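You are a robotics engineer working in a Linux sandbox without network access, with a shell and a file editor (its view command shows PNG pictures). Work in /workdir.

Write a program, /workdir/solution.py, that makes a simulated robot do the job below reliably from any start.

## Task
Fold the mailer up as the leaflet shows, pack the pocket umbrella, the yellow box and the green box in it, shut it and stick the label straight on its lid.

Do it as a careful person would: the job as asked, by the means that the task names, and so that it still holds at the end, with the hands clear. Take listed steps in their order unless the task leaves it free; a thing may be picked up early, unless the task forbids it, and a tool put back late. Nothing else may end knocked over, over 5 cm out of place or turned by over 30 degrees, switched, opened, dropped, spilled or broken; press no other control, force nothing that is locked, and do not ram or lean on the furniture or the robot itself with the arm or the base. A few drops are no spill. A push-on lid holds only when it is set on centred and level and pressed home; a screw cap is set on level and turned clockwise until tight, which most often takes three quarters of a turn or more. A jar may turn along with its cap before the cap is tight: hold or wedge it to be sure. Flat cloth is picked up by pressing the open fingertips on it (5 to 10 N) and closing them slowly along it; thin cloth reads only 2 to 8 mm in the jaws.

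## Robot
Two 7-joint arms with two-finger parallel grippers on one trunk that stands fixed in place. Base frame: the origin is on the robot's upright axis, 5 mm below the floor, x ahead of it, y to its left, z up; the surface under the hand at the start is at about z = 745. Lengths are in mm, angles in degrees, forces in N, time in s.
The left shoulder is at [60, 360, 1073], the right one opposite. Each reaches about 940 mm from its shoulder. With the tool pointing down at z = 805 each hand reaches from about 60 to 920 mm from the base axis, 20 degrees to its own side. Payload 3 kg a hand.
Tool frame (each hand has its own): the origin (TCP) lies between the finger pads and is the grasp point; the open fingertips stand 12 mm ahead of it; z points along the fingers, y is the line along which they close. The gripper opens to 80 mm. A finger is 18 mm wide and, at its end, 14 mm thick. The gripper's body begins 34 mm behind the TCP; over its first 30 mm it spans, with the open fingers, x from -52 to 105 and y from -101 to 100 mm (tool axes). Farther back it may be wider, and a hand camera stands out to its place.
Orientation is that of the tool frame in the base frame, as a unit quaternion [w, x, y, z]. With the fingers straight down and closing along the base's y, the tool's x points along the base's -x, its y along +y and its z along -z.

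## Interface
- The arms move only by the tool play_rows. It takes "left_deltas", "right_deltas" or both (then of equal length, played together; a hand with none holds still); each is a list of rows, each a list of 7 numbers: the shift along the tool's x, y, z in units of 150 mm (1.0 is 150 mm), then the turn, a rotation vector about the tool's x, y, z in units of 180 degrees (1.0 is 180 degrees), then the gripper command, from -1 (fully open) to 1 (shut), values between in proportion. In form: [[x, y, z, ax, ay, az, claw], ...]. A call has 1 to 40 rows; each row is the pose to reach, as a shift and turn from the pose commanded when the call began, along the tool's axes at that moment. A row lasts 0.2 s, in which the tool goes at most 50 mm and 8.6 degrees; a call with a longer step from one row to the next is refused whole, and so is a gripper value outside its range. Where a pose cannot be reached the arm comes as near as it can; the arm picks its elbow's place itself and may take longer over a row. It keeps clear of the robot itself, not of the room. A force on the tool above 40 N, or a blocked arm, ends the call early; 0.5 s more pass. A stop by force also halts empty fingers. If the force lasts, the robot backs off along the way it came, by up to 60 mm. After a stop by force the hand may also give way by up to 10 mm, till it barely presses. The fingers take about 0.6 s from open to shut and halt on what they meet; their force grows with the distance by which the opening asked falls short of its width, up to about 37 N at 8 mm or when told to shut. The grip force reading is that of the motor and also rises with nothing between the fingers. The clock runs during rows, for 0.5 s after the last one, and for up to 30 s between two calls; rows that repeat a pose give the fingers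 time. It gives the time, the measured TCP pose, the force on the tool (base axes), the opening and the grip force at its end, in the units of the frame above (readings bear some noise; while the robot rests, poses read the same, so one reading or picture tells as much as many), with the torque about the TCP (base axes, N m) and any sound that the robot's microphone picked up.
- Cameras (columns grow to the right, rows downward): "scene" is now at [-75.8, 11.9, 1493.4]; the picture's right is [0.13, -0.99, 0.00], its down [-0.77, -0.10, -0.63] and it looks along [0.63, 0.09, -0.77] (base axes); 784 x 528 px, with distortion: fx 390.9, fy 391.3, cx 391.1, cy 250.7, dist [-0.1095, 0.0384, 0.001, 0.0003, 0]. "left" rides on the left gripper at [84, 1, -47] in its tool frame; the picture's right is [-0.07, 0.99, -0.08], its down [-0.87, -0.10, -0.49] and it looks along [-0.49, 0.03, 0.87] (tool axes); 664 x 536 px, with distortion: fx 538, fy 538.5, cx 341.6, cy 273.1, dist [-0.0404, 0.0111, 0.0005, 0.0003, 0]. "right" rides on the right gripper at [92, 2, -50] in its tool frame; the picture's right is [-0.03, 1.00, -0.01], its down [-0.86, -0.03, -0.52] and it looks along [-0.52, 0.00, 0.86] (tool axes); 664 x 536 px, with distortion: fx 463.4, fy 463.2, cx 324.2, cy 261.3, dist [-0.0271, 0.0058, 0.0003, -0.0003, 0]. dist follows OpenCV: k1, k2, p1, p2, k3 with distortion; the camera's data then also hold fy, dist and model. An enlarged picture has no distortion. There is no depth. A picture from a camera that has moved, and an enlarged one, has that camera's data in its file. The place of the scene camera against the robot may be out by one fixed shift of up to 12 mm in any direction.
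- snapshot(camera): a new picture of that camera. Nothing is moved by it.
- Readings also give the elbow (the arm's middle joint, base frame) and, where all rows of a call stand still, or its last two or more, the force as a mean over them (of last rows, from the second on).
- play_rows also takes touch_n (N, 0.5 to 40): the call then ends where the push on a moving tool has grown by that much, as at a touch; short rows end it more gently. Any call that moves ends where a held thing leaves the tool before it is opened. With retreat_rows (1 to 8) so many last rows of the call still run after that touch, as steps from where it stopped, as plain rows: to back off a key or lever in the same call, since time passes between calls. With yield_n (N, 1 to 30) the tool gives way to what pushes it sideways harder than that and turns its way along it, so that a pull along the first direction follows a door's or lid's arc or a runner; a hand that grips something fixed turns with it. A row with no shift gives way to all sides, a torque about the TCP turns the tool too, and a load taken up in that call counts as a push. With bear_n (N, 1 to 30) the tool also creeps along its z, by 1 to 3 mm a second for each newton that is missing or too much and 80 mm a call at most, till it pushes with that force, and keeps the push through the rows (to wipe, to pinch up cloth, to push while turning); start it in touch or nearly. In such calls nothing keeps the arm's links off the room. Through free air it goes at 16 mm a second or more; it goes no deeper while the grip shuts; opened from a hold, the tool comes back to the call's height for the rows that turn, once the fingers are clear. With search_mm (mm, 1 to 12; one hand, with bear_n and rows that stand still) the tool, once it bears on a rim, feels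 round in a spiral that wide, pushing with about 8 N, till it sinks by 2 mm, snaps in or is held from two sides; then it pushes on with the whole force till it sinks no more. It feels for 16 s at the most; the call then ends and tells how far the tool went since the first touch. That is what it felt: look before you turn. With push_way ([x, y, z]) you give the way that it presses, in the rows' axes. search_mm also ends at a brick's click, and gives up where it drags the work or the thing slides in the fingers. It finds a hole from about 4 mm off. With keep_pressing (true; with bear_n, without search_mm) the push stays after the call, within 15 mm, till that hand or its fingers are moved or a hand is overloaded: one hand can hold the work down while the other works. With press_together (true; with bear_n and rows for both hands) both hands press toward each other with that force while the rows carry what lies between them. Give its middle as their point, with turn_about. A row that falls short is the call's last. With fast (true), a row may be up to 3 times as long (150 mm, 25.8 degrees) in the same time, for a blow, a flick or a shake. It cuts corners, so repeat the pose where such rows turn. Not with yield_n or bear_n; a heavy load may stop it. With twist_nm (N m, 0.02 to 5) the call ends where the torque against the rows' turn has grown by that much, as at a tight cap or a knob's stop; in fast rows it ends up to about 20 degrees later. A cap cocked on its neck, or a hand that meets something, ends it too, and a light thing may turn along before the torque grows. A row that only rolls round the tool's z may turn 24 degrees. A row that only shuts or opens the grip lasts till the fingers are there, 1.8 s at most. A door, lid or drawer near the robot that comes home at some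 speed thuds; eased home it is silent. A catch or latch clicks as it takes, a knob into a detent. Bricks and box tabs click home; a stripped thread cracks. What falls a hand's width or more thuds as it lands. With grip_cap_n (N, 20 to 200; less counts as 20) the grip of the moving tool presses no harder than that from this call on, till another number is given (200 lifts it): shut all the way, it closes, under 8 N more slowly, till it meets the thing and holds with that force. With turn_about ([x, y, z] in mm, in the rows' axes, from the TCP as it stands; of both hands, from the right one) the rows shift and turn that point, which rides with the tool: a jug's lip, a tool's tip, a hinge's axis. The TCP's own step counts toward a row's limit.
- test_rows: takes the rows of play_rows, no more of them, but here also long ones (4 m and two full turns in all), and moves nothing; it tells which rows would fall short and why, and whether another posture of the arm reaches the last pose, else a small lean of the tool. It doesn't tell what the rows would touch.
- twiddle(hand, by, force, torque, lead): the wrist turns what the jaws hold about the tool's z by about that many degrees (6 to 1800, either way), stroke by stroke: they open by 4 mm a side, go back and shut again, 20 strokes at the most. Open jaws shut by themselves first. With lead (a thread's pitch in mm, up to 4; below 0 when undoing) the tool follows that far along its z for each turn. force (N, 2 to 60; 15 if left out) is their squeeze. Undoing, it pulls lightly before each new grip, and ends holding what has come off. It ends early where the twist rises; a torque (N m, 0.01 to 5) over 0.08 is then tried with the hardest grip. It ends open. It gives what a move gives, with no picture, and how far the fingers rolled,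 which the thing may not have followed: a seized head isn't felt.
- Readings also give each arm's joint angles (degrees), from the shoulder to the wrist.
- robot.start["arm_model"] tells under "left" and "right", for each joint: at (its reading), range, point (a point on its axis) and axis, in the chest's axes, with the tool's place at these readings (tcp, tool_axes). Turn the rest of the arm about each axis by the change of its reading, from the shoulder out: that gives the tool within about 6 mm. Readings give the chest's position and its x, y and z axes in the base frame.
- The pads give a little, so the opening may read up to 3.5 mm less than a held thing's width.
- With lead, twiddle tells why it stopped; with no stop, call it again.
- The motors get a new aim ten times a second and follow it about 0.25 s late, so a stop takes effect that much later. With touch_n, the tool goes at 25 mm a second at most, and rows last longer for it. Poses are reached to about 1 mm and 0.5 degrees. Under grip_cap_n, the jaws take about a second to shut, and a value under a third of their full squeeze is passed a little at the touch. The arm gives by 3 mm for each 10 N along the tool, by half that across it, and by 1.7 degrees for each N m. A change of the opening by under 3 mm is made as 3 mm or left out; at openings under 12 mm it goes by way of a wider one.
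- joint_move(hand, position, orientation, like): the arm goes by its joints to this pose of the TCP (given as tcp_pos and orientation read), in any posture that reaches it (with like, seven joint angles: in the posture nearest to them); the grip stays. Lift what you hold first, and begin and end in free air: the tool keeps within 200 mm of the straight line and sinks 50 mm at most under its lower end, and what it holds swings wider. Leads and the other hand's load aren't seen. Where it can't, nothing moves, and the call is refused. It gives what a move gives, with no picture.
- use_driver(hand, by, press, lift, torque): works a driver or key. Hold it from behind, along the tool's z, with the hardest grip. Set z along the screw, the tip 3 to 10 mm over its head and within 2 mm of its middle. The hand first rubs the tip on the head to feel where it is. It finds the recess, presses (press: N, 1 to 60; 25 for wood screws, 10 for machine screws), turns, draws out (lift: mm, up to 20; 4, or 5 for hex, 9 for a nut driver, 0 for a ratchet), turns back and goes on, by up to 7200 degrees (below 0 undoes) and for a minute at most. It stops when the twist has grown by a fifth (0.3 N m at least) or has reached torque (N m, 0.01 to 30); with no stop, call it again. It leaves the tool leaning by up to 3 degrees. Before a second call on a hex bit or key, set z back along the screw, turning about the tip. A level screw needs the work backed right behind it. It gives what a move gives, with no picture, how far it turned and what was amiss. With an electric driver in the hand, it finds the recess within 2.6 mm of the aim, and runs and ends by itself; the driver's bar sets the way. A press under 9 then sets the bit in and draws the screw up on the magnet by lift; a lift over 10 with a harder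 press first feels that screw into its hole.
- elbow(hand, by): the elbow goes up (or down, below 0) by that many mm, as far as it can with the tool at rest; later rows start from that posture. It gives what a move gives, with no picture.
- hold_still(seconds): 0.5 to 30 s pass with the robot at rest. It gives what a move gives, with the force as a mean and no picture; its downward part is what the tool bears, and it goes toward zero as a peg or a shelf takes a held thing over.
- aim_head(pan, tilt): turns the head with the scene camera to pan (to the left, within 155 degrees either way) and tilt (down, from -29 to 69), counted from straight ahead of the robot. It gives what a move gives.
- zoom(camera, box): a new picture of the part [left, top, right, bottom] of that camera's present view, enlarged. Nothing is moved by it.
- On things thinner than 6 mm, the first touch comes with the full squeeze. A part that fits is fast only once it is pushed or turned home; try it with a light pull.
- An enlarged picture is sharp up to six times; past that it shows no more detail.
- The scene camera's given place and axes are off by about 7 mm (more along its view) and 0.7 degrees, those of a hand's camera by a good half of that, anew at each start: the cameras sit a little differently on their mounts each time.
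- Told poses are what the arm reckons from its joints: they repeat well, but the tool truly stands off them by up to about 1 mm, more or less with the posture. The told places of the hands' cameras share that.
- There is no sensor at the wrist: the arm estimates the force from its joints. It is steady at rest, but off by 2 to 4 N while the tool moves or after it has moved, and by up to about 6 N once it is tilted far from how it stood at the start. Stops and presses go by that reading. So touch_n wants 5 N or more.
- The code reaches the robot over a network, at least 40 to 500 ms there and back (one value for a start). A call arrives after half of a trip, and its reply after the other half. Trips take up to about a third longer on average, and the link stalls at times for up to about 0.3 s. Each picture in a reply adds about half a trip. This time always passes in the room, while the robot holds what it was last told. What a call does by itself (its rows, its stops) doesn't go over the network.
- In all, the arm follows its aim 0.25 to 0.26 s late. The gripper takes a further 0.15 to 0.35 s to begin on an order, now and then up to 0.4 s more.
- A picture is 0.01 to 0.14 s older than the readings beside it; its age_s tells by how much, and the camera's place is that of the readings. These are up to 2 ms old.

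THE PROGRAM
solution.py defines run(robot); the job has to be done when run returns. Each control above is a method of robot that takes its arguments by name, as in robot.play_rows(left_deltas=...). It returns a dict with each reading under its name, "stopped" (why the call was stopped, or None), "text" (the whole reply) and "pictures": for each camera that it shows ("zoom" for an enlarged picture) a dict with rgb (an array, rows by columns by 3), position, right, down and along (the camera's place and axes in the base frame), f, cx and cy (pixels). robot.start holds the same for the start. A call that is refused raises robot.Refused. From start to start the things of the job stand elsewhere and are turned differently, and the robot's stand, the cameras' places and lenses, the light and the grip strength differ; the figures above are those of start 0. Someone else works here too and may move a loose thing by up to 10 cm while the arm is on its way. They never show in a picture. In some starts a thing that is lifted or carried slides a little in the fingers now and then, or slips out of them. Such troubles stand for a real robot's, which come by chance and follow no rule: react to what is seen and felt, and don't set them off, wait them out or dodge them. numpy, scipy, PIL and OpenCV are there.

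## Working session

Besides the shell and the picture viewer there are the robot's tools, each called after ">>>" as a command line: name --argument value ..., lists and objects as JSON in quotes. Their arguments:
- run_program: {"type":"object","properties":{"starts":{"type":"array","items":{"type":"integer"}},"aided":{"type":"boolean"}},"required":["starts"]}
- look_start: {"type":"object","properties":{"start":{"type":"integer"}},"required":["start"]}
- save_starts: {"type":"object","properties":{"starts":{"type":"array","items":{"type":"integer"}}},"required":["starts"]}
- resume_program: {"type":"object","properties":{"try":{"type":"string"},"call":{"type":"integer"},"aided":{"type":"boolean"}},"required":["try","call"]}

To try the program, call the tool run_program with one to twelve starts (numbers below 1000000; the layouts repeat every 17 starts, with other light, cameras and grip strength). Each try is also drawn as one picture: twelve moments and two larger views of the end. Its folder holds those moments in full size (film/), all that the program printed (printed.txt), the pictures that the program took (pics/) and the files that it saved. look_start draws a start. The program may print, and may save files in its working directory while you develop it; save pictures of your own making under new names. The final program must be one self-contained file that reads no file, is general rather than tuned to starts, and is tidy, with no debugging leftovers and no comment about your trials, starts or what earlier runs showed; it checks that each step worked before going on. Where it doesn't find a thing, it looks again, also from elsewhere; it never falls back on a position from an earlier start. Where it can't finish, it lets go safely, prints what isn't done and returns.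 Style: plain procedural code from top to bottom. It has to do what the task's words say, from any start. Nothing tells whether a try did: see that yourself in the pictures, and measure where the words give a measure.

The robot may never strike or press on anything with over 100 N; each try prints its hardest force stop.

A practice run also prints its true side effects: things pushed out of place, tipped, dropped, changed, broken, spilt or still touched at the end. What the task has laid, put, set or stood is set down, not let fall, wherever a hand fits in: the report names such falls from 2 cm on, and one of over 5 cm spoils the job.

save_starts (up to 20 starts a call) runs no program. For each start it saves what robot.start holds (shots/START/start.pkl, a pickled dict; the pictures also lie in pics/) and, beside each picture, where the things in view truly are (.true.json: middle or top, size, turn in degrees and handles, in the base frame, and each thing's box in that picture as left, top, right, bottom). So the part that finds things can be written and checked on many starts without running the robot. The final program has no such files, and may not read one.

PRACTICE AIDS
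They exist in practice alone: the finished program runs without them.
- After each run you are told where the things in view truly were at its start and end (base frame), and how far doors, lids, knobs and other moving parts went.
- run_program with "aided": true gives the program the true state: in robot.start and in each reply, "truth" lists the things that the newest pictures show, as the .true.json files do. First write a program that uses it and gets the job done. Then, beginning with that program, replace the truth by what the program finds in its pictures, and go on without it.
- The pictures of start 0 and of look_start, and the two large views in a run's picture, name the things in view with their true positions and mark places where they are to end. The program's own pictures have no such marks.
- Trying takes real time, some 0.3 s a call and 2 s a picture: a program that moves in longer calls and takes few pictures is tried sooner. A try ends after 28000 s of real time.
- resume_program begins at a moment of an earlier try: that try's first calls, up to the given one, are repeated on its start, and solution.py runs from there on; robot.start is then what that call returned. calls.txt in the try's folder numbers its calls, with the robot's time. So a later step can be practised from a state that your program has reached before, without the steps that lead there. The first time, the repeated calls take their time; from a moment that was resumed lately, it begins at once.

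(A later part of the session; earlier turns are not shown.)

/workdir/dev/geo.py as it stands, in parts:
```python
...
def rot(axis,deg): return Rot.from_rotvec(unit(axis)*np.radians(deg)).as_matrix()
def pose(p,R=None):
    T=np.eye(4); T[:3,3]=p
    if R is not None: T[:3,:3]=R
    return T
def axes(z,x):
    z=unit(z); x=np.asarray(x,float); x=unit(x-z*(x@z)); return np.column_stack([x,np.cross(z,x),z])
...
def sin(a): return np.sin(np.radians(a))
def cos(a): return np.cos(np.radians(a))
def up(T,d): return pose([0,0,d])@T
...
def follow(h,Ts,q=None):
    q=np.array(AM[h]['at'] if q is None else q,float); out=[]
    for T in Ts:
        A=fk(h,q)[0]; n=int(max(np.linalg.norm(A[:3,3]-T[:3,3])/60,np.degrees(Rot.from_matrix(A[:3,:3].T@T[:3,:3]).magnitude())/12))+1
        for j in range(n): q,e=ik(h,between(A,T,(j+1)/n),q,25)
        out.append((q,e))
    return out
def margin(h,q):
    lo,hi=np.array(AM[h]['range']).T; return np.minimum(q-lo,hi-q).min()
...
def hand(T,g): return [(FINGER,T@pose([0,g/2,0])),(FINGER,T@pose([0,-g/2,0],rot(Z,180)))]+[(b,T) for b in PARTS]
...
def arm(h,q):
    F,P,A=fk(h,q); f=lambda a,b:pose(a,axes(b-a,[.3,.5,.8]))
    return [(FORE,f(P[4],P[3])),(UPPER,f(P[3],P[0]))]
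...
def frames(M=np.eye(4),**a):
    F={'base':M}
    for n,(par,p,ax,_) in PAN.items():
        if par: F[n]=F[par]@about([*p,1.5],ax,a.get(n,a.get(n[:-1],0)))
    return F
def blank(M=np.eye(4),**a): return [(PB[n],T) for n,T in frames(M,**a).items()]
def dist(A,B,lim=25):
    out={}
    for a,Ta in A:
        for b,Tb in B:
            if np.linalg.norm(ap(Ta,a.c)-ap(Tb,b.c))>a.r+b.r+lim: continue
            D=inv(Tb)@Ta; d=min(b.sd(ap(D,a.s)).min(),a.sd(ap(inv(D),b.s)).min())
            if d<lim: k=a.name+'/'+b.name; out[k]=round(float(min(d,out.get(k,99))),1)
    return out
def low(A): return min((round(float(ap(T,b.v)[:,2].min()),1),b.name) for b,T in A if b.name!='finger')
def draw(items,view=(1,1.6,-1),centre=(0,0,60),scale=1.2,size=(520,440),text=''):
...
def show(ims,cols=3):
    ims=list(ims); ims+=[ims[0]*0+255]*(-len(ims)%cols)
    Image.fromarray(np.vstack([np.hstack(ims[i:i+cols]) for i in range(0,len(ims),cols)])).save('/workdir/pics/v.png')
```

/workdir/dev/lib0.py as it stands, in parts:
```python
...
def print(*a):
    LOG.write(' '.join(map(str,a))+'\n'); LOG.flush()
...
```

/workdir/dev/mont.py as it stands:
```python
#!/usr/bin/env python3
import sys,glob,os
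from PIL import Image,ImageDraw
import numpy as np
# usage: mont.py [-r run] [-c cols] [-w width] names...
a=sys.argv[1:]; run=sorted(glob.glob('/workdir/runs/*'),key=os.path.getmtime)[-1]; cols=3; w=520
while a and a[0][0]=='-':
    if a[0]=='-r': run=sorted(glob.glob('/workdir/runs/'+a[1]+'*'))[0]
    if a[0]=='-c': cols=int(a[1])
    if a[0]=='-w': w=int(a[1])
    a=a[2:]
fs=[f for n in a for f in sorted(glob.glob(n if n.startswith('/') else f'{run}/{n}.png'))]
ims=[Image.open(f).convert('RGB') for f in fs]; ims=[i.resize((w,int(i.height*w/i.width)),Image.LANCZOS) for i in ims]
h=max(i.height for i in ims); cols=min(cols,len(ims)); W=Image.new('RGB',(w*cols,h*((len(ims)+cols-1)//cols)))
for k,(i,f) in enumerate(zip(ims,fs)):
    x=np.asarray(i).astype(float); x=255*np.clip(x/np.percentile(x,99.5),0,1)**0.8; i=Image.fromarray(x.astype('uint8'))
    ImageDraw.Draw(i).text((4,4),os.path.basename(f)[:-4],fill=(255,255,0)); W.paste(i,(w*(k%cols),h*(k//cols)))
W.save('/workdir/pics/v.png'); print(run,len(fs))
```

>>> resume_program --try "029_start14" --call 22 --aided true

```text
start 14: the program ran to its end; ended at 81 s after 34 calls; force stops 1, the hardest at 47 N; side effects: um box lid is still touched; picture: runs/030_start14/film.png
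truly, at the start (base frame, mm): mailer middle [429.0, -67.0, 748.0], turned -90.0 degrees; pocket umbrella middle [711.0, 260.0, 760.0], turned 83.0 degrees; mailer inside top [433.0, -67.0, 750.0], turned -90.0 degrees; yellow box middle [376.0, -401.0, 758.0], turned 104.0 degrees; green box middle [483.0, 343.0, 759.0], turned 50.0 degrees; label middle [503.0, -400.0, 822.0], turned -118.0 degrees; mailer right back ear middle [519.0, -194.0, 748.0], turned to 0.0 degrees (shut 90.0, open 0.0); label feeder middle [537.0, -418.0, 784.0], turned -118.0 degrees; mailer right inner wall middle [430.0, -264.0, 748.0], turned to 0.0 degrees (shut 90.0, open 0.0); mailer right wall top middle [430.0, -232.0, 748.0], turned to 0.0 degrees (shut 90.0, open 0.0); mailer right lid wing middle [610.0, -180.0, 748.0], turned to 0.0 degrees (shut 90.0, open 0.0); mailer right outer wall middle [430.0, -200.0, 748.0], turned to 0.0 degrees (shut 90.0, open 0.0); mailer back wall middle [520.0, -67.0, 748.0], turned to -0.0 degrees (shut 90.0, open 0.0); mailer right front ear middle [340.0, -195.0, 748.0], turned to -0.0 degrees (shut 90.0, open 0.0); mailer lid middle [609.0, -66.0, 748.0], turned to -0.0 degrees (shut 90.0, open 0.0); mailer left back ear middle [518.0, 60.0, 748.0], turned to 0.0 degrees (shut 90.0, open 0.0)
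truly, at the end (base frame, mm): mailer middle [432.0, -69.0, 748.0], turned -92.0 degrees; yellow box middle [376.0, -401.0, 758.0], turned 104.0 degrees; green box middle [483.0, 343.0, 759.0], turned 50.0 degrees; label middle [504.0, -401.0, 822.0], turned -118.0 degrees; mailer lid middle [612.0, -76.0, 748.0], turned to 0.0 degrees (shut 90.0, open 0.0); mailer front wall middle [363.0, -67.0, 776.0], turned to 73.5 degrees (shut 90.0, open 0.0); mailer tuck flap middle [697.0, -79.0, 748.0], turned to 0.1 degrees (shut 90.0, open 0.0); mailer left lid wing middle [617.0, 37.0, 748.0], turned to 0.2 degrees (shut 90.0, open 0.0); mailer left outer wall middle [437.0, 63.0, 748.0], turned to 0.0 degrees (shut 90.0, open 0.0); mailer back wall middle [523.0, -73.0, 748.0], turned to -0.0 degrees (shut 90.0, open 0.0); mailer left wall top middle [438.0, 95.0, 748.0], turned to 0.0 degrees (shut 90.0, open 0.0); mailer right lid wing middle [609.0, -189.0, 748.0], turned to 0.0 degrees (shut 90.0, open 0.0); mailer left back ear middle [526.0, 54.0, 748.0], turned to 0.2 degrees (shut 90.0, open 0.0); mailer left inner wall middle [439.0, 127.0, 748.0], turned to 0.0 degrees (shut 90.0, open 0.0); mailer right front ear middle [356.0, -194.0, 774.0], turned to -4.6 degrees (shut 90.0, open 0.0); mailer right back ear middle [517.0, -200.0, 748.0], turned to 0.0 degrees (shut 90.0, open 0.0)
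truly, parts that move: mailer right back ear turns from 90 (shut) to 0 (open) degrees: 0 at the start, 0 to 0 on the way, 0 at the end; mailer right inner wall turns from 90 (shut) to 0 (open) degrees: 0 at the start, 0 to 0 on the way, 0 at the end; mailer right wall top turns from 90 (shut) to 0 (open) degrees: 0 at the start, 0 to 0 on the way, 0 at the end; mailer right lid wing turns from 90 (shut) to 0 (open) degrees: 0 at the start, 0 to 0 on the way, 0 at the end; mailer right outer wall turns from 90 (shut) to 0 (open) degrees: 0 at the start, 0 to 0.4 on the way, 0 at the end; mailer back wall turns from 90 (shut) to 0 (open) degrees: -0 at the start, -0.1 to 3.3 on the way, -0 at the end; mailer right front ear turns from 90 (shut) to 0 (open) degrees: -0 at the start, -11 to -0 on the way, -4.6 at the end; mailer lid turns from 90 (shut) to 0 (open) degrees: -0 at the start, -0 to 3.5 on the way, 0 at the end
```

```bash
cd /workdir/dev; ./lg
```

```text
/workdir/runs/030_start14
  t 38.3 l [333.5, -17.2, 791.8] err [3.8 0.6] F [1.2, -0.5, 0.8] g 2.8  
  RESYNC left (np.float64(19.081599261335256), np.float64(23.668948682610175)) [12.2, 28.4, 34.4, 133.5, -13.8, 32.7, -33.4]
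  bear right 2 [-2.4 -0.5 17.1] [-1.1 -1.8 -9.9]
  t 47.9 l [383.8, -18.1, 792.1] err [1.7 0.1] F [-4.0, 2.4, -0.4] g 30.4  
  pic None {'front wall': 121.3, 'back wall': 1.1} [([412.0, -68.0, 749.0], -90.0, 1)]
  pic d {'front wall': 121.3, 'back wall': 1.1} [([412.0, -68.0, 749.0], -90.0, 1)]
  t 50.2 l [392.1, -18.1, 787.3] err [2.5 0.3] F [-5.6, 2.0, 2.2] g 30.6  
  pic e140 {'front wall': 135.1, 'left front ear': -0.8, 'right front ear': -0.8} [([412.0, -68.0, 748.0], -90.0, 0)]
  t 52.7 l [346.2, -18.3, 796.0] err [0.5 0.3] F [1.6, 1.4, -1.9] g 29.8  
  pic f140 {'front wall': 73.8, 'left front ear': -1.2, 'right front ear': -1.2} [([412.0, -68.0, 748.0], -90.0, 0)]
  t 56.0 l [395.9, -18.5, 785.8] err [5.  0.5] F [-8.4, 1.5, 11.2] g 31.1  
  pic e150 {'front wall': 140.3, 'left front ear': -6.0, 'right front ear': -6.0} [([412.0, -68.0, 748.0], -90.0, 0)]
  t 58.7 l [343.4, -18.0, 793.8] err [0.6 0.3] F [0.1, 1.0, -0.9] g 29.8  
  pic f150 {'front wall': 78.7, 'left front ear': -0.6, 'right front ear': -0.6} [([412.0, -68.0, 748.0], -90.0, 0)]
  t 62.2 l [397.6, -18.5, 784.7] err [10.1  0.9] F [-15.2, 6.9, 27.9] g 31.9  
  pic e160 {'front wall': 142.7, 'left front ear': -9.3, 'right front ear': -9.3} [([413.0, -68.0, 748.0], -90.0, 0)]
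  t 65.0 l [349.6, -17.8, 796.6] err [1.  0.2] F [1.1, -0.9, -0.4] g 29.8  
  pic f160 {'front wall': 82.1, 'left front ear': -4.5, 'right front ear': -4.5} [([413.0, -68.0, 748.0], -90.0, 0)]
  t 68.9 l [399.3, -19.2, 783.8] err [15.7  1.3] F [-1.2, -0.5, 2.6] g 30.1 stopped in row 6 (left hand): the force on the tool passed its limit at 47 N (the readings 
  pic e170 {'front wall': 134.9, 'left front ear': -4.3, 'right front ear': -4.3} [([423.0, -69.0, 748.0], -91.0, 0)]
  t 71.9 l [346.7, -17.3, 794.9] err [1.4 0.4] F [1.1, 1.8, -0.9] g 30.4  
  pic f170 {'front wall': 69.6, 'left front ear': -5.2, 'right front ear': -5.2} [([432.0, -70.0, 748.0], -92.0, 0)]
  t 75.7 l [404.4, -18.3, 774.0] err [12.   0.5] F [-8.3, 6.4, 30.1] g 31.4  
  pic e180 {'front wall': 142.4, 'left front ear': -11.0, 'right front ear': -11.0} [([432.0, -70.0, 748.0], -92.0, 0)]
  t 78.9 l [343.3, -17.9, 793.0] err [1.4 0.4] F [1.7, -0.5, -2.4] g 30.4  
  pic f180 {'front wall': 63.7, 'left front ear': -4.6, 'right front ear': -4.6} [([432.0, -69.0, 748.0], -92.0, 0)]
```

```bash
cd /workdir/dev
cat > t1.py <<'EOF'
from geo import *
np.set_printoptions(precision=0,suppress=True,linewidth=200)
for x0 in (400,520):
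  M=pose([x0,0,740],rot(Z,-90))
  for psi in (10,30):
    W=pose([-124,195,1.5],axes([cos(psi),-sin(psi),0],Y))
    Ts=[frames(up(M,h),back=a)['lid']@W for h,a in ((130,0),(60,30),(0,60),(0,90),(0,115),(0,138))]
    print(x0,psi)
    for T,(q,e) in zip(Ts,follow('left',Ts)): print('  ',q,round(e),round(margin('left',q)),low(hand(T,3))[0]-740,low(arm('left',q))[0]-740)
M=pose([480,0,740],rot(Z,-90)); ims=[]
for a,f in ((90,70),(110,60),(120,60),(138,60)):
    F=frames(M,back=a,front=f); TL=F['lid']@W; TR=F['front']@pose([-30,-61.6-46,1.5],axes(Y,X))
    B=blank(M,back=a,front=f); print(a,dist(hand(TL,3)+hand(TR,3),B,20),dist(hand(TL,3),hand(TR,3)))
    ims.append(draw(B+hand(TL,3)+hand(TR,3),(1,-.6,-.7),M[:3,3]+[0,60,100],.8))
show(ims[::3],2)
EOF
python3 t1.py
```

```text
400 10
   [  4.  43.  -2. 109.  84.  94. 118.] 0 1 30.5 133.5
   [  6.  39.  -2. 115.  84.  89.  87.] 0 32 35.0 149.10000000000002
   [  7.  32.  -2. 126.  88.  83.  52.] 0 48 44.0 155.60000000000002
   [  8.  21.  -1. 142.  94.  79.  17.] 0 32 91.0 182.70000000000005
   [  9.  18.  -0. 152. 101.  79. -16.] 0 22 53.0 173.70000000000005
   [  9.  24.   0. 157. 106.  84. -49.] 0 17 8.100000000000023 141.89999999999998
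400 30
   [ 38.  62. -46.  91.  96. 131. 118.] 30 1 30.5 153.79999999999995
   [ 48.  59. -53. 102.  94. 121.  91.] 0 28 43.0 180.39999999999998
   [ 65.  51. -61. 123.  97. 106.  61.] 0 48 61.200000000000045 201.79999999999995
   [ 88.  39. -74. 146. 107.  90.  32.] 0 28 110.89999999999998 227.39999999999998
   [103.  35. -78. 161. 126.  84.   3.] 0 13 71.0 208.39999999999998
   [101.  37. -64. 169. 150.  92. -26.] 0 5 18.700000000000045 161.60000000000002
520 10
   [  4.  49.  -2.  87.  86.  95. 118.] 109 1 30.5 190.10000000000002
   [  5.  53.  -3.  87.  84.  92. 100.] 0 19 35.0 137.29999999999995
   [  7.  45.  -3. 102.  86.  85.  63.] 0 54 44.0 144.79999999999995
   [  8.  33.  -3. 121.  91.  80.  27.] 0 53 91.0 173.10000000000002
   [  8.  28.  -2. 133.  98.  79.  -6.] 0 41 53.0 164.70000000000005
   [  8.  31.  -1. 139. 103.  81. -38.] 0 35 8.100000000000023 132.89999999999998
520 30
   [ 30.  64. -42.  66.  96. 126. 118.] 155 1 30.5 236.70000000000005
   [ 29.  69. -43.  68.  98. 118. 107.] 0 12 43.0 169.5
   [ 46.  58. -51.  97.  97. 104.  71.] 0 41 61.200000000000045 195.39999999999998
   [ 65.  44. -59. 124. 103.  89.  38.] 0 50 110.89999999999998 222.70000000000005
   [ 76.  37. -62. 140. 118.  81.   6.] 0 34 71.0 204.89999999999998
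   [ 77.  39. -57. 150. 137.  87. -24.] 0 24 18.700000000000045 159.5
90 {'finger/lid': 14.1, 'finger/wingL': -0.0, 'body/wingL': 7.2, 'finger/front': -0.0} {}
110 {'finger/lid': 14.1, 'finger/wingL': -0.0, 'body/wingL': 7.2, 'finger/front': -0.0} {}
120 {'finger/lid': 14.1, 'finger/wingL': -0.0, 'body/wingL': 7.2, 'finger/front': -0.0, 'body/lid': 4.2, 'body/flap': 4.2, 'wrist/flap': 17.2} {}
138 {'finger/lid': 14.1, 'finger/wingL': -0.0, 'body/feL': 5.1, 'body/wingL': 7.2, 'box/feL': 11.6, 'box/topL': 19.7, 'box/inL': 14.7, 'finger/front': -0.0, 'body/lid': -23.0, 'body/flap': -26.6, 'box/lid': -16.7, 'box/flap': -16.9, 'box/wingL': 10.0, 'wrist/flap': -11.4} {'cam/wrist': 20.1}
```

```bash
cd /workdir; ls; ls dev runs | head -100; cat dev/lib0.py
```

```text
dev
pics
runs
shots
solution.py
start0
dev:
e1.py
e10.py
e11.py
e12.py
e2.py
e3.py
e4.py
e5.py
e6.py
e7.py
e8.py
e9.py
geo.py
lay.py
lg
lib0.py
log.txt
mont.py
rect.py
t1.py

runs:
002_start0
003_start14
004_start14
005_start14
006_start14
007_start14
008_start14
009_start14
010_start14
011_start14
012_start15
013_start15
014_start15
015_start15
016_start15
017_start14
018_start0
019_start0
020_start0
021_start0
022_start0
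023_start14
024_start0
025_start0
026_start15
027_start15
028_start14
029_start14
030_start14
import numpy as np, pickle, time
from PIL import Image
from scipy.spatial.transform import Rotation as Rot

HANDS=('left','right')
S={}
LOG=open('log.txt','w')
def print(*a):
    LOG.write(' '.join(map(str,a))+'\n'); LOG.flush()
def unit(v):
    v=np.asarray(v,float); return v/np.linalg.norm(v)
def rot(axis,deg): return Rot.from_rotvec(unit(axis)*np.radians(deg)).as_matrix()
def pose(p,R=None):
    T=np.eye(4); T[:3,3]=p
    if R is not None: T[:3,:3]=R
    return T
def axes(z,x):
    z=unit(z); x=np.asarray(x,float); x=unit(x-z*(x@z)); return np.column_stack([x,np.cross(z,x),z])
def measured(h,r=None):
    r=r or S['last']; q=r[h+'_orientation']
    return pose(r[h+'_tcp_pos'],Rot.from_quat([q[1],q[2],q[3],q[0]]).as_matrix())
def init(robot):
    S['robot']=robot; S['last']=robot.start; S['truth']={}
    if 'left_tcp_pos' not in robot.start: S['last']=robot.hold_still(seconds=0.5)
    S['cmd']={h:measured(h) for h in HANDS}
    S['grip']={h:(S['last'][h+'_grip_width'] if S['last'][h+'_finger_force']<5 else 0) for h in HANDS}
    note(robot.start)
def note(r):
    for t in r.get('truth') or []: S['truth'][t['name']]=t
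def between(A,B,s):
    rv=Rot.from_matrix(A[:3,:3].T@B[:3,:3]).as_rotvec()
    return pose(A[:3,3]*(1-s)+B[:3,3]*s,A[:3,:3]@Rot.from_rotvec(rv*s).as_matrix())
def gap(A,B):
    return np.linalg.norm(A[:3,3]-B[:3,3]),np.degrees(Rot.from_matrix(A[:3,:3].T@B[:3,:3]).magnitude())
def go(left=None,right=None,step=40,turn=8,grip=None,quiet=False,**kw):
    paths={}
    for h,p in zip(HANDS,(left,right)):
        if p is None: continue
        if grip is not None: S['grip'][h]=grip
        g=S['grip'][h]; paths[h]=[]
        for w in (p if isinstance(p,list) else [p]):
            T,g=w if isinstance(w,tuple) else (w,g)
            paths[h].append((T,g))
    n=max(len(p) for p in paths.values())
    rows={h:[] for h in paths}; prev={h:(S['cmd'][h],S['grip'][h]) for h in paths}
    for i in range(n):
        nxt={h:p[min(i,len(p)-1)] for h,p in paths.items()}
        k=max(1,int(np.ceil(max(max(gap(prev[h][0],nxt[h][0])[0]/step,gap(prev[h][0],nxt[h][0])[1]/turn) for h in paths))))
        for h in paths: rows[h]+=[(between(prev[h][0],nxt[h][0],(j+1)/k),prev[h][1]+(nxt[h][1]-prev[h][1])*(j+1)/k) for j in range(k)]
        prev=nxt
    N=len(next(iter(rows.values())))
    for i in range(0,N,40):
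        a={}
        for h in paths:
            inv=np.linalg.inv(S['cmd'][h]); out=[]
            for T,g in rows[h][i:i+40]:
                D=inv@T
                out.append([*map(float,D[:3,3]/150),*map(float,Rot.from_matrix(D[:3,:3]).as_rotvec()/np.pi),float(1-g/40)])
            a[h+'_deltas']=out
        r=S['robot'].play_rows(**a,**kw); S['last']=r; note(r)
        for h in paths:
            S['cmd'][h],S['grip'][h]=rows[h][i:i+40][-1]
            if 'bear_n' in kw or 'yield_n' in kw: S['cmd'][h]=measured(h)
        if r['stopped']:
            for h in HANDS: S['cmd'][h]=measured(h)
        extra=[l for l in r['text'].split('\n') if not l.startswith(('time_s','left','right','chest','head','stop'))]
        if not quiet or extra or (r['stopped'] and 'touch_n' not in kw):
            print('  t',r['time_s'],*[f"{h[0]} {r[h+'_tcp_pos']} err {np.round(gap(measured(h),rows[h][i:i+40][-1][0]),1)} F {r[h+'_wrist_force']} g {r[h+'_grip_width']}" for h in paths],(r['stopped'] or '')[:90],extra or '')
        for h in paths:
            if gap(measured(h),S['cmd'][h])[0]>10+0.4*np.linalg.norm(r[h+'_wrist_force']): print('  RESYNC',h,gap(measured(h),S['cmd'][h]),r[h+'_joint angles']); S['cmd'][h]=measured(h)
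        if r['stopped']: break
    return r
def jaws(h,g,**kw):
    wider=g>S['grip'][h]; r=go(**{h:(S['cmd'][h],g)},**kw)
    if wider: S['cmd'][h]=measured(h)
    return r
def tip(R,p,y,x=0,z=12):
    return pose(np.asarray(p,float)-R@[x,y,z],R)
def sin(a): return np.sin(np.radians(a))
def cos(a): return np.cos(np.radians(a))
def up(T,d): return pose([0,0,d])@T
X,Y,Z=np.eye(3)
def jmove(h,T,like=None):
    q=Rot.from_matrix(T[:3,:3]).as_quat()
    kw={} if like is None else {'like':list(map(float,like))}
    r=S['robot'].joint_move(hand=h,position=list(map(float,T[:3,3])),orientation=[float(q[3]),*map(float,q[:3])],**kw)
    S['last']=r; S['cmd'][h]=measured(h); print('  jm',h,np.round(gap(T,measured(h)),1),r[h+'_joint angles'],r['stopped']); return r
def project(c,P):
    P=np.asarray(P,float)-c['position']; z=P@c['along']; x=P@c['right']/z; y=P@c['down']/z
    if c.get('dist') is not None:
        k1,k2,p1,p2,k3=c['dist']; r2=x*x+y*y; g=1+r2*(k1+r2*(k2+r2*k3))
        x,y=x*g+2*p1*x*y+p2*(r2+2*x*x),y*g+p1*(r2+2*y*y)+2*p2*x*y
    return np.stack([c['cx']+c['f']*x,c['cy']+c.get('fy',c['f'])*y],-1)
def snap(cam,name=None,box=None):
    r=S['robot'].snapshot(camera=cam) if box is None else S['robot'].zoom(camera=cam,box=[int(b) for b in box])
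    c=list(r['pictures'].values())[0]; note(r)
    print('  pic',name,{t['name'][7:]:t['now'] for t in r.get('truth') or [] if 'now' in t and abs(t['now'])>0.5},[(t['centre'],t['yaw'],t['tilt']) for t in r.get('truth') or [] if t['name']=='mailer'])
    if name:
        Image.fromarray(c['rgb']).save(name+'.png'); pickle.dump((c,S['last'],r.get('truth')),open(name+'.pkl','wb'))
    return c
def see(name,P,half=250):
    c=S.get('scene') or S['robot'].start.get('pictures',{}).get('scene') or snap('scene')
    S['scene']=c
    p=project(c,P); d=(np.asarray(P)-c['position'])@c['along']; w=half*c['f']/d
    return snap('scene',name,[max(0,p[0]-w),max(0,p[1]-w*.67),min(783,p[0]+w),min(527,p[1]+w*.67)])
def mailer_true():
    t=S['truth']['mailer']; return pose([*t['centre'][:2],t['foot_top_z'][0]],rot([0,0,1],t['yaw']))
DOWN=axes([0,0,-1],[-1,0,0])
def ang(n): return S['truth']['mailer '+n]['now']
def touch(h,T,d=6):
    go(**{h:pose([0,0,d])@T},quiet=True)
    go(**{h:pose([0,0,-d])@T},step=1.5,touch_n=6,quiet=True)
    return measured(h)
def press(h,mm): go(**{h:pose([0,0,-mm])@S['cmd'][h]},step=2)
def force(h): return np.array(S['last'][h+'_wrist_force'])
def bear(h,N,n=4):
    for i in range(n):
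        e=force(h)-[0,0,N]
        if i and np.abs(e).max()<3: break
        go(**{h:pose(np.clip(e*[.25,.25,.3],-6,6))@S['cmd'][h]},step=2,quiet=True)
    print('  bear',h,i,force(h),np.round(S['cmd'][h][:3,3]-measured(h)[:3,3],1))
def about(p,axis,deg): R=rot(axis,deg); return pose(np.asarray(p,float)-R@p,R)
inv=np.linalg.inv
```

```bash
cd /workdir; cat dev/geo.py; cat dev/t1.py; cat dev/e12.py; cat lg mont.py
```

```text
# offline kinematics, collision model and drawing
import numpy as np, pickle, cv2
from PIL import Image
from scipy.spatial import ConvexHull
from scipy.spatial.transform import Rotation as Rot
X,Y,Z=np.eye(3)
def unit(v): v=np.asarray(v,float); return v/np.linalg.norm(v)
def rot(axis,deg): return Rot.from_rotvec(unit(axis)*np.radians(deg)).as_matrix()
def pose(p,R=None):
    T=np.eye(4); T[:3,3]=p
    if R is not None: T[:3,:3]=R
    return T
def axes(z,x):
    z=unit(z); x=np.asarray(x,float); x=unit(x-z*(x@z)); return np.column_stack([x,np.cross(z,x),z])
def tip(R,p,y,x=0,z=12): return pose(np.asarray(p,float)-R@[x,y,z],R)
def sin(a): return np.sin(np.radians(a))
def cos(a): return np.cos(np.radians(a))
def up(T,d): return pose([0,0,d])@T
def ap(T,P): return np.asarray(P,float)@T[:3,:3].T+T[:3,3]
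def about(p,axis,deg): R=rot(axis,deg); return pose(np.asarray(p,float)-R@p,R)
def between(A,B,s):
    rv=Rot.from_matrix(A[:3,:3].T@B[:3,:3]).as_rotvec()
    return pose(A[:3,3]*(1-s)+B[:3,3]*s,A[:3,:3]@Rot.from_rotvec(rv*s).as_matrix())
inv=np.linalg.inv
DOWN=axes([0,0,-1],[-1,0,0])
AM=pickle.load(open('/workdir/shots/0/start.pkl','rb'))['arm_model']
def rod(a,t):
    K=np.array([[0,-a[2],a[1]],[a[2],0,-a[0]],[-a[1],a[0],0]]); return np.eye(3)+np.sin(t)*K+(1-np.cos(t))*K@K
def fk(h,q):
    m=AM[h]; R=np.eye(3); t=np.array([0,0,1073.]); P=[];A=[]
    for i in range(7):
        p=np.array(m['point'][i]); a=np.array(m['axis'][i]); P.append(R@p+t); A.append(R@a)
        Q=rod(a,np.radians(q[i]-m['at'][i])); t=t+R@(p-Q@p); R=R@Q
    return pose(R@m['tcp']+t,R@np.array(m['tool_axes']).T),np.array(P),np.array(A)
QREF=np.array([10,10,0,120,0,50,-45.])
def ik(h,T,q0=None,n=60,pull=0.0):
    lo,hi=np.array(AM[h]['range']).T; q=np.array(AM[h]['at'] if q0 is None else q0,float)
    for k in range(n):
        F,P,A=fk(h,q); e=np.r_[(T[:3,3]-F[:3,3])/300,Rot.from_matrix(T[:3,:3]@F[:3,:3].T).as_rotvec()]
        if np.linalg.norm(e)<1e-3 and k: break
        J=np.vstack([np.cross(A,F[:3,3]-P).T/300,A.T]); w=np.ones(7)
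        for _ in range(2):
            Jw=J*w; dq=w*(Jw.T@np.linalg.solve(Jw@Jw.T+1e-3*np.eye(6),e))
            w=np.where(((q>=hi-1)&(dq>0))|((q<=lo+1)&(dq<0)),0,w)
            if w.all(): break
        dq=np.degrees(dq); q=np.clip(q+dq*min(1,15/max(1e-9,np.abs(dq).max())),lo+1,hi-1)
    return q,np.linalg.norm(e)*300
def follow(h,Ts,q=None):
    q=np.array(AM[h]['at'] if q is None else q,float); out=[]
    for T in Ts:
        A=fk(h,q)[0]; n=int(max(np.linalg.norm(A[:3,3]-T[:3,3])/60,np.degrees(Rot.from_matrix(A[:3,:3].T@T[:3,:3]).magnitude())/12))+1
        for j in range(n): q,e=ik(h,between(A,T,(j+1)/n),q,25)
        out.append((q,e))
    return out
def margin(h,q):
    lo,hi=np.array(AM[h]['range']).T; return np.minimum(q-lo,hi-q).min()
def box(x,y,z): return [(a,b,c) for a in x for b in y for c in z]
def cyl(r,z0,z1): return [(r*cos(a),r*sin(a),z) for a in range(0,360,30) for z in (z0,z1)]
class Body:
    def __init__(s,name,pts,step=6):
        pts=np.array(pts,float); H=ConvexHull(pts); s.name=name; s.eq=np.unique(np.round(H.equations,5),axis=0); s.v=pts[H.vertices]; s.tri=pts[H.simplices]; s.n=H.equations[:,:3]
        S=[]
        for a,b,c in s.tri:
            k=int(max(np.linalg.norm(a-b),np.linalg.norm(a-c),np.linalg.norm(b-c))/step)+1
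            S+=[a+(b-a)*i/k+(c-a)*j/k for i in range(k+1) for j in range(k+1-i)]
        S=np.array(S); _,ix=np.unique(np.round(S/(step*.7)),axis=0,return_index=True); s.s=np.vstack([s.v,S[ix]])
        s.c=s.v.mean(0); s.r=np.linalg.norm(s.v-s.c,axis=1).max()
    def sd(s,P): return (P@s.eq[:,:3].T+s.eq[:,3]).max(1)
FINGER=Body('finger',box((-8,8),(0,12.5),(12,))+box((-9,9),(0,14),(9,))+box((-10.5,10.5),(0,26),(-22,-34)),3)
PARTS=[Body('body',box((-16,16),(-95,95),(-34,))+box((-19,19),(-101,101),(-42,))+box((-24,24),(-101,101),(-103,))+box((-32,32),(-30,30),(-90,-103))),
 Body('box',box((-52,-18),(-70,70),(-42,-80))),Body('cam',box((75,105),(-14,14),(-34,-64))),Body('stalk',box((30,),(-5,5),(-80,-92))+box((80,),(-5,5),(-50,-62))),
 Body('wrist',cyl(45,-100,-155)+box((-30,30),(-88,88),(-105,-135)),10),Body('link6',cyl(52,-155,-255),12)]
def hand(T,g): return [(FINGER,T@pose([0,g/2,0])),(FINGER,T@pose([0,-g/2,0],rot(Z,180)))]+[(b,T) for b in PARTS]
FORE=Body('fore',cyl(58,-50,440),25); UPPER=Body('upper',cyl(65,-60,380),25)
def arm(h,q):
    F,P,A=fk(h,q); f=lambda a,b:pose(a,axes(b-a,[.3,.5,.8]))
    return [(FORE,f(P[4],P[3])),(UPPER,f(P[3],P[0]))]
def plate(name,poly): return Body(name,[(u,v,w) for u,v in poly for w in (0,3)],4)
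def rect(u0,u1,v0,v1): return [(u0,v0),(u1,v0),(u1,v1),(u0,v1)]
PAN={'base':(None,None,None,rect(-103.3,103.3,-61.6,61.6)),'front':('base',(0,-61.6),-X,rect(-100,100,-120.5,-61.6)),'back':('base',(0,61.6),X,rect(-100,100,61.6,119.6)),
 'lid':('back',(0,119.6),X,rect(-93,93,119.6,239)),'flap':('lid',(0,239),X,[(-88.5,239),(88.5,239),(88.5,270),(82,285),(66,291.5),(-66,291.5),(-82,285),(-88.5,270)])}
for s,n in ((1,'R'),(-1,'L')):
    m=lambda P,t=1:[(s*u,t*v) for u,v in P]; ear=[(100,66),(155,66),(158.5,69.5),(158.5,103),(134,117),(100,119.5)]
    PAN['fe'+n]=('front',(s*100,0),-s*Y,m(ear,-1)); PAN['be'+n]=('back',(s*100,0),-s*Y,m(ear))
    PAN['wing'+n]=('lid',(s*91.7,0),-s*Y,m([(92,122),(102,123.5),(112,128),(120,135),(128,145),(136,158),(142,172),(142,216),(92,233)]))
    PAN['out'+n]=('base',(s*103.3,0),-s*Y,m(rect(103.3,161.3,-63.5,63.5))); PAN['top'+n]=('out'+n,(s*161.3,0),-s*Y,m(rect(161.3,168,-60,60)))
    PAN['in'+n]=('top'+n,(s*168,0),-s*Y,m([(168,-60),(225,-57),(225,57),(168,60)]))
PB={n:plate(n,p[3]) for n,p in PAN.items()}
def frames(M=np.eye(4),**a):
    F={'base':M}
    for n,(par,p,ax,_) in PAN.items():
        if par: F[n]=F[par]@about([*p,1.5],ax,a.get(n,a.get(n[:-1],0)))
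    return F
def blank(M=np.eye(4),**a): return [(PB[n],T) for n,T in frames(M,**a).items()]
def dist(A,B,lim=25):
    out={}
    for a,Ta in A:
        for b,Tb in B:
            if np.linalg.norm(ap(Ta,a.c)-ap(Tb,b.c))>a.r+b.r+lim: continue
            D=inv(Tb)@Ta; d=min(b.sd(ap(D,a.s)).min(),a.sd(ap(inv(D),b.s)).min())
            if d<lim: k=a.name+'/'+b.name; out[k]=round(float(min(d,out.get(k,99))),1)
    return out
def low(A): return min((round(float(ap(T,b.v)[:,2].min()),1),b.name) for b,T in A if b.name!='finger')
def draw(items,view=(1,1.6,-1),centre=(0,0,60),scale=1.2,size=(520,440),text=''):
    d=unit(view); r=unit(np.cross(d,Z)) if abs(d[2])<.99 else X; dn=np.cross(d,r); W,H=size
    im=np.full((H,W,3),255,'u1'); zb=np.full((H,W),1e9); idb=np.zeros((H,W),int)
    for k,(b,T) in enumerate(items):
        col=np.array((200,160,110) if b.name in PAN else (90,90,220) if b.name=='finger' else (190,190,190))
        if b.name[:2] in('fe','be','wi','fl'): col=np.array((230,120,90))
        for t,n in zip(ap(T,b.tri)-centre,b.n@T[:3,:3].T):
            if n@d>-1e-3: continue
            p=np.c_[W/2+scale*t@r,H/2+scale*t@dn]; m=np.zeros((H,W),'u1'); cv2.fillConvexPoly(m,np.round(p*8).astype('i4'),1,shift=3)
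            yy,xx=np.nonzero(m); z=(n@t[0]-(n@r)*(xx-W/2)/scale-(n@dn)*(yy-H/2)/scale)/(n@d); z=np.clip(z,(t@d).min(),(t@d).max()); ok=z<zb[yy,xx]
            zb[yy[ok],xx[ok]]=z[ok]; im[yy[ok],xx[ok]]=col*(.65+.35*abs(n@unit([.3,-.5,.8]))); idb[yy[ok],xx[ok]]=k+1
    im[1:][idb[1:]!=idb[:-1]]=40; im[:,1:][idb[:,1:]!=idb[:,:-1]]=40
    if abs(d[2])<.01: y=int(H/2+scale*centre[2]); cv2.line(im,(0,y),(W,y),(0,150,0))
    cv2.putText(im,text,(4,14),0,.45,(0,0,0)); return im
def show(ims,cols=3):
    ims=list(ims); ims+=[ims[0]*0+255]*(-len(ims)%cols)
    Image.fromarray(np.vstack([np.hstack(ims[i:i+cols]) for i in range(0,len(ims),cols)])).save('/workdir/pics/v.png')
from geo import *
np.set_printoptions(precision=0,suppress=True,linewidth=200)
for x0 in (400,520):
  M=pose([x0,0,740],rot(Z,-90))
  for psi in (10,30):
    W=pose([-124,195,1.5],axes([cos(psi),-sin(psi),0],Y))
    Ts=[frames(up(M,h),back=a)['lid']@W for h,a in ((130,0),(60,30),(0,60),(0,90),(0,115),(0,138))]
    print(x0,psi)
    for T,(q,e) in zip(Ts,follow('left',Ts)): print('  ',q,round(e),round(margin('left',q)),low(hand(T,3))[0]-740,low(arm('left',q))[0]-740)
M=pose([480,0,740],rot(Z,-90)); ims=[]
for a,f in ((90,70),(110,60),(120,60),(138,60)):
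    F=frames(M,back=a,front=f); TL=F['lid']@W; TR=F['front']@pose([-30,-61.6-46,1.5],axes(Y,X))
    B=blank(M,back=a,front=f); print(a,dist(hand(TL,3)+hand(TR,3),B,20),dist(hand(TL,3),hand(TR,3)))
    ims.append(draw(B+hand(TL,3)+hand(TR,3),(1,-.6,-.7),M[:3,3]+[0,60,100],.8))
show(ims[::3],2)
def run(robot):
    init(robot)
    M=pose([411.5,-68,747],rot(Z,-90)); U=-50
    RC=axes([0,0,-1],[0,-1,0])
    def wall(a,r): return M@about([0,-61.6,1.5],-X,a)@pose([U,-61.6-r,1.5],axes(Y,-X))
    def push(a,r): return M@tip(axes(-Z,-X),(about([0,-61.6,1.5],-X,a)@[U,-61.6-r,0,1])[:3],-15)
    H=lambda w:M@tip(RC,[-20,230,w],0)
    go(left=wall(70,50),quiet=True); jaws('left',0)
    go(left=[wall(a,50) for a in range(78,127,8)],right=[H(100),H(20)],quiet=True)
    go(right=H(-2),step=4,quiet=True); bear('right',20)
    go(left=[(S['cmd']['left'],30)]*2+[push(125,38)],turn=5); see('d',M[:3,3])
    for b in (140,150,160,170,180):
        go(left=[push(a,40) for a in range(120,b+1,10)]); see('e%d'%b,M[:3,3],150)
        go(left=[push(a,40) for a in range(b,59,-15)]); see('f%d'%b,M[:3,3],150)
        go(left=[push(a,40) for a in (80,100)],quiet=True)cat: lg: No such file or directory
cat: mont.py: No such file or directory
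```

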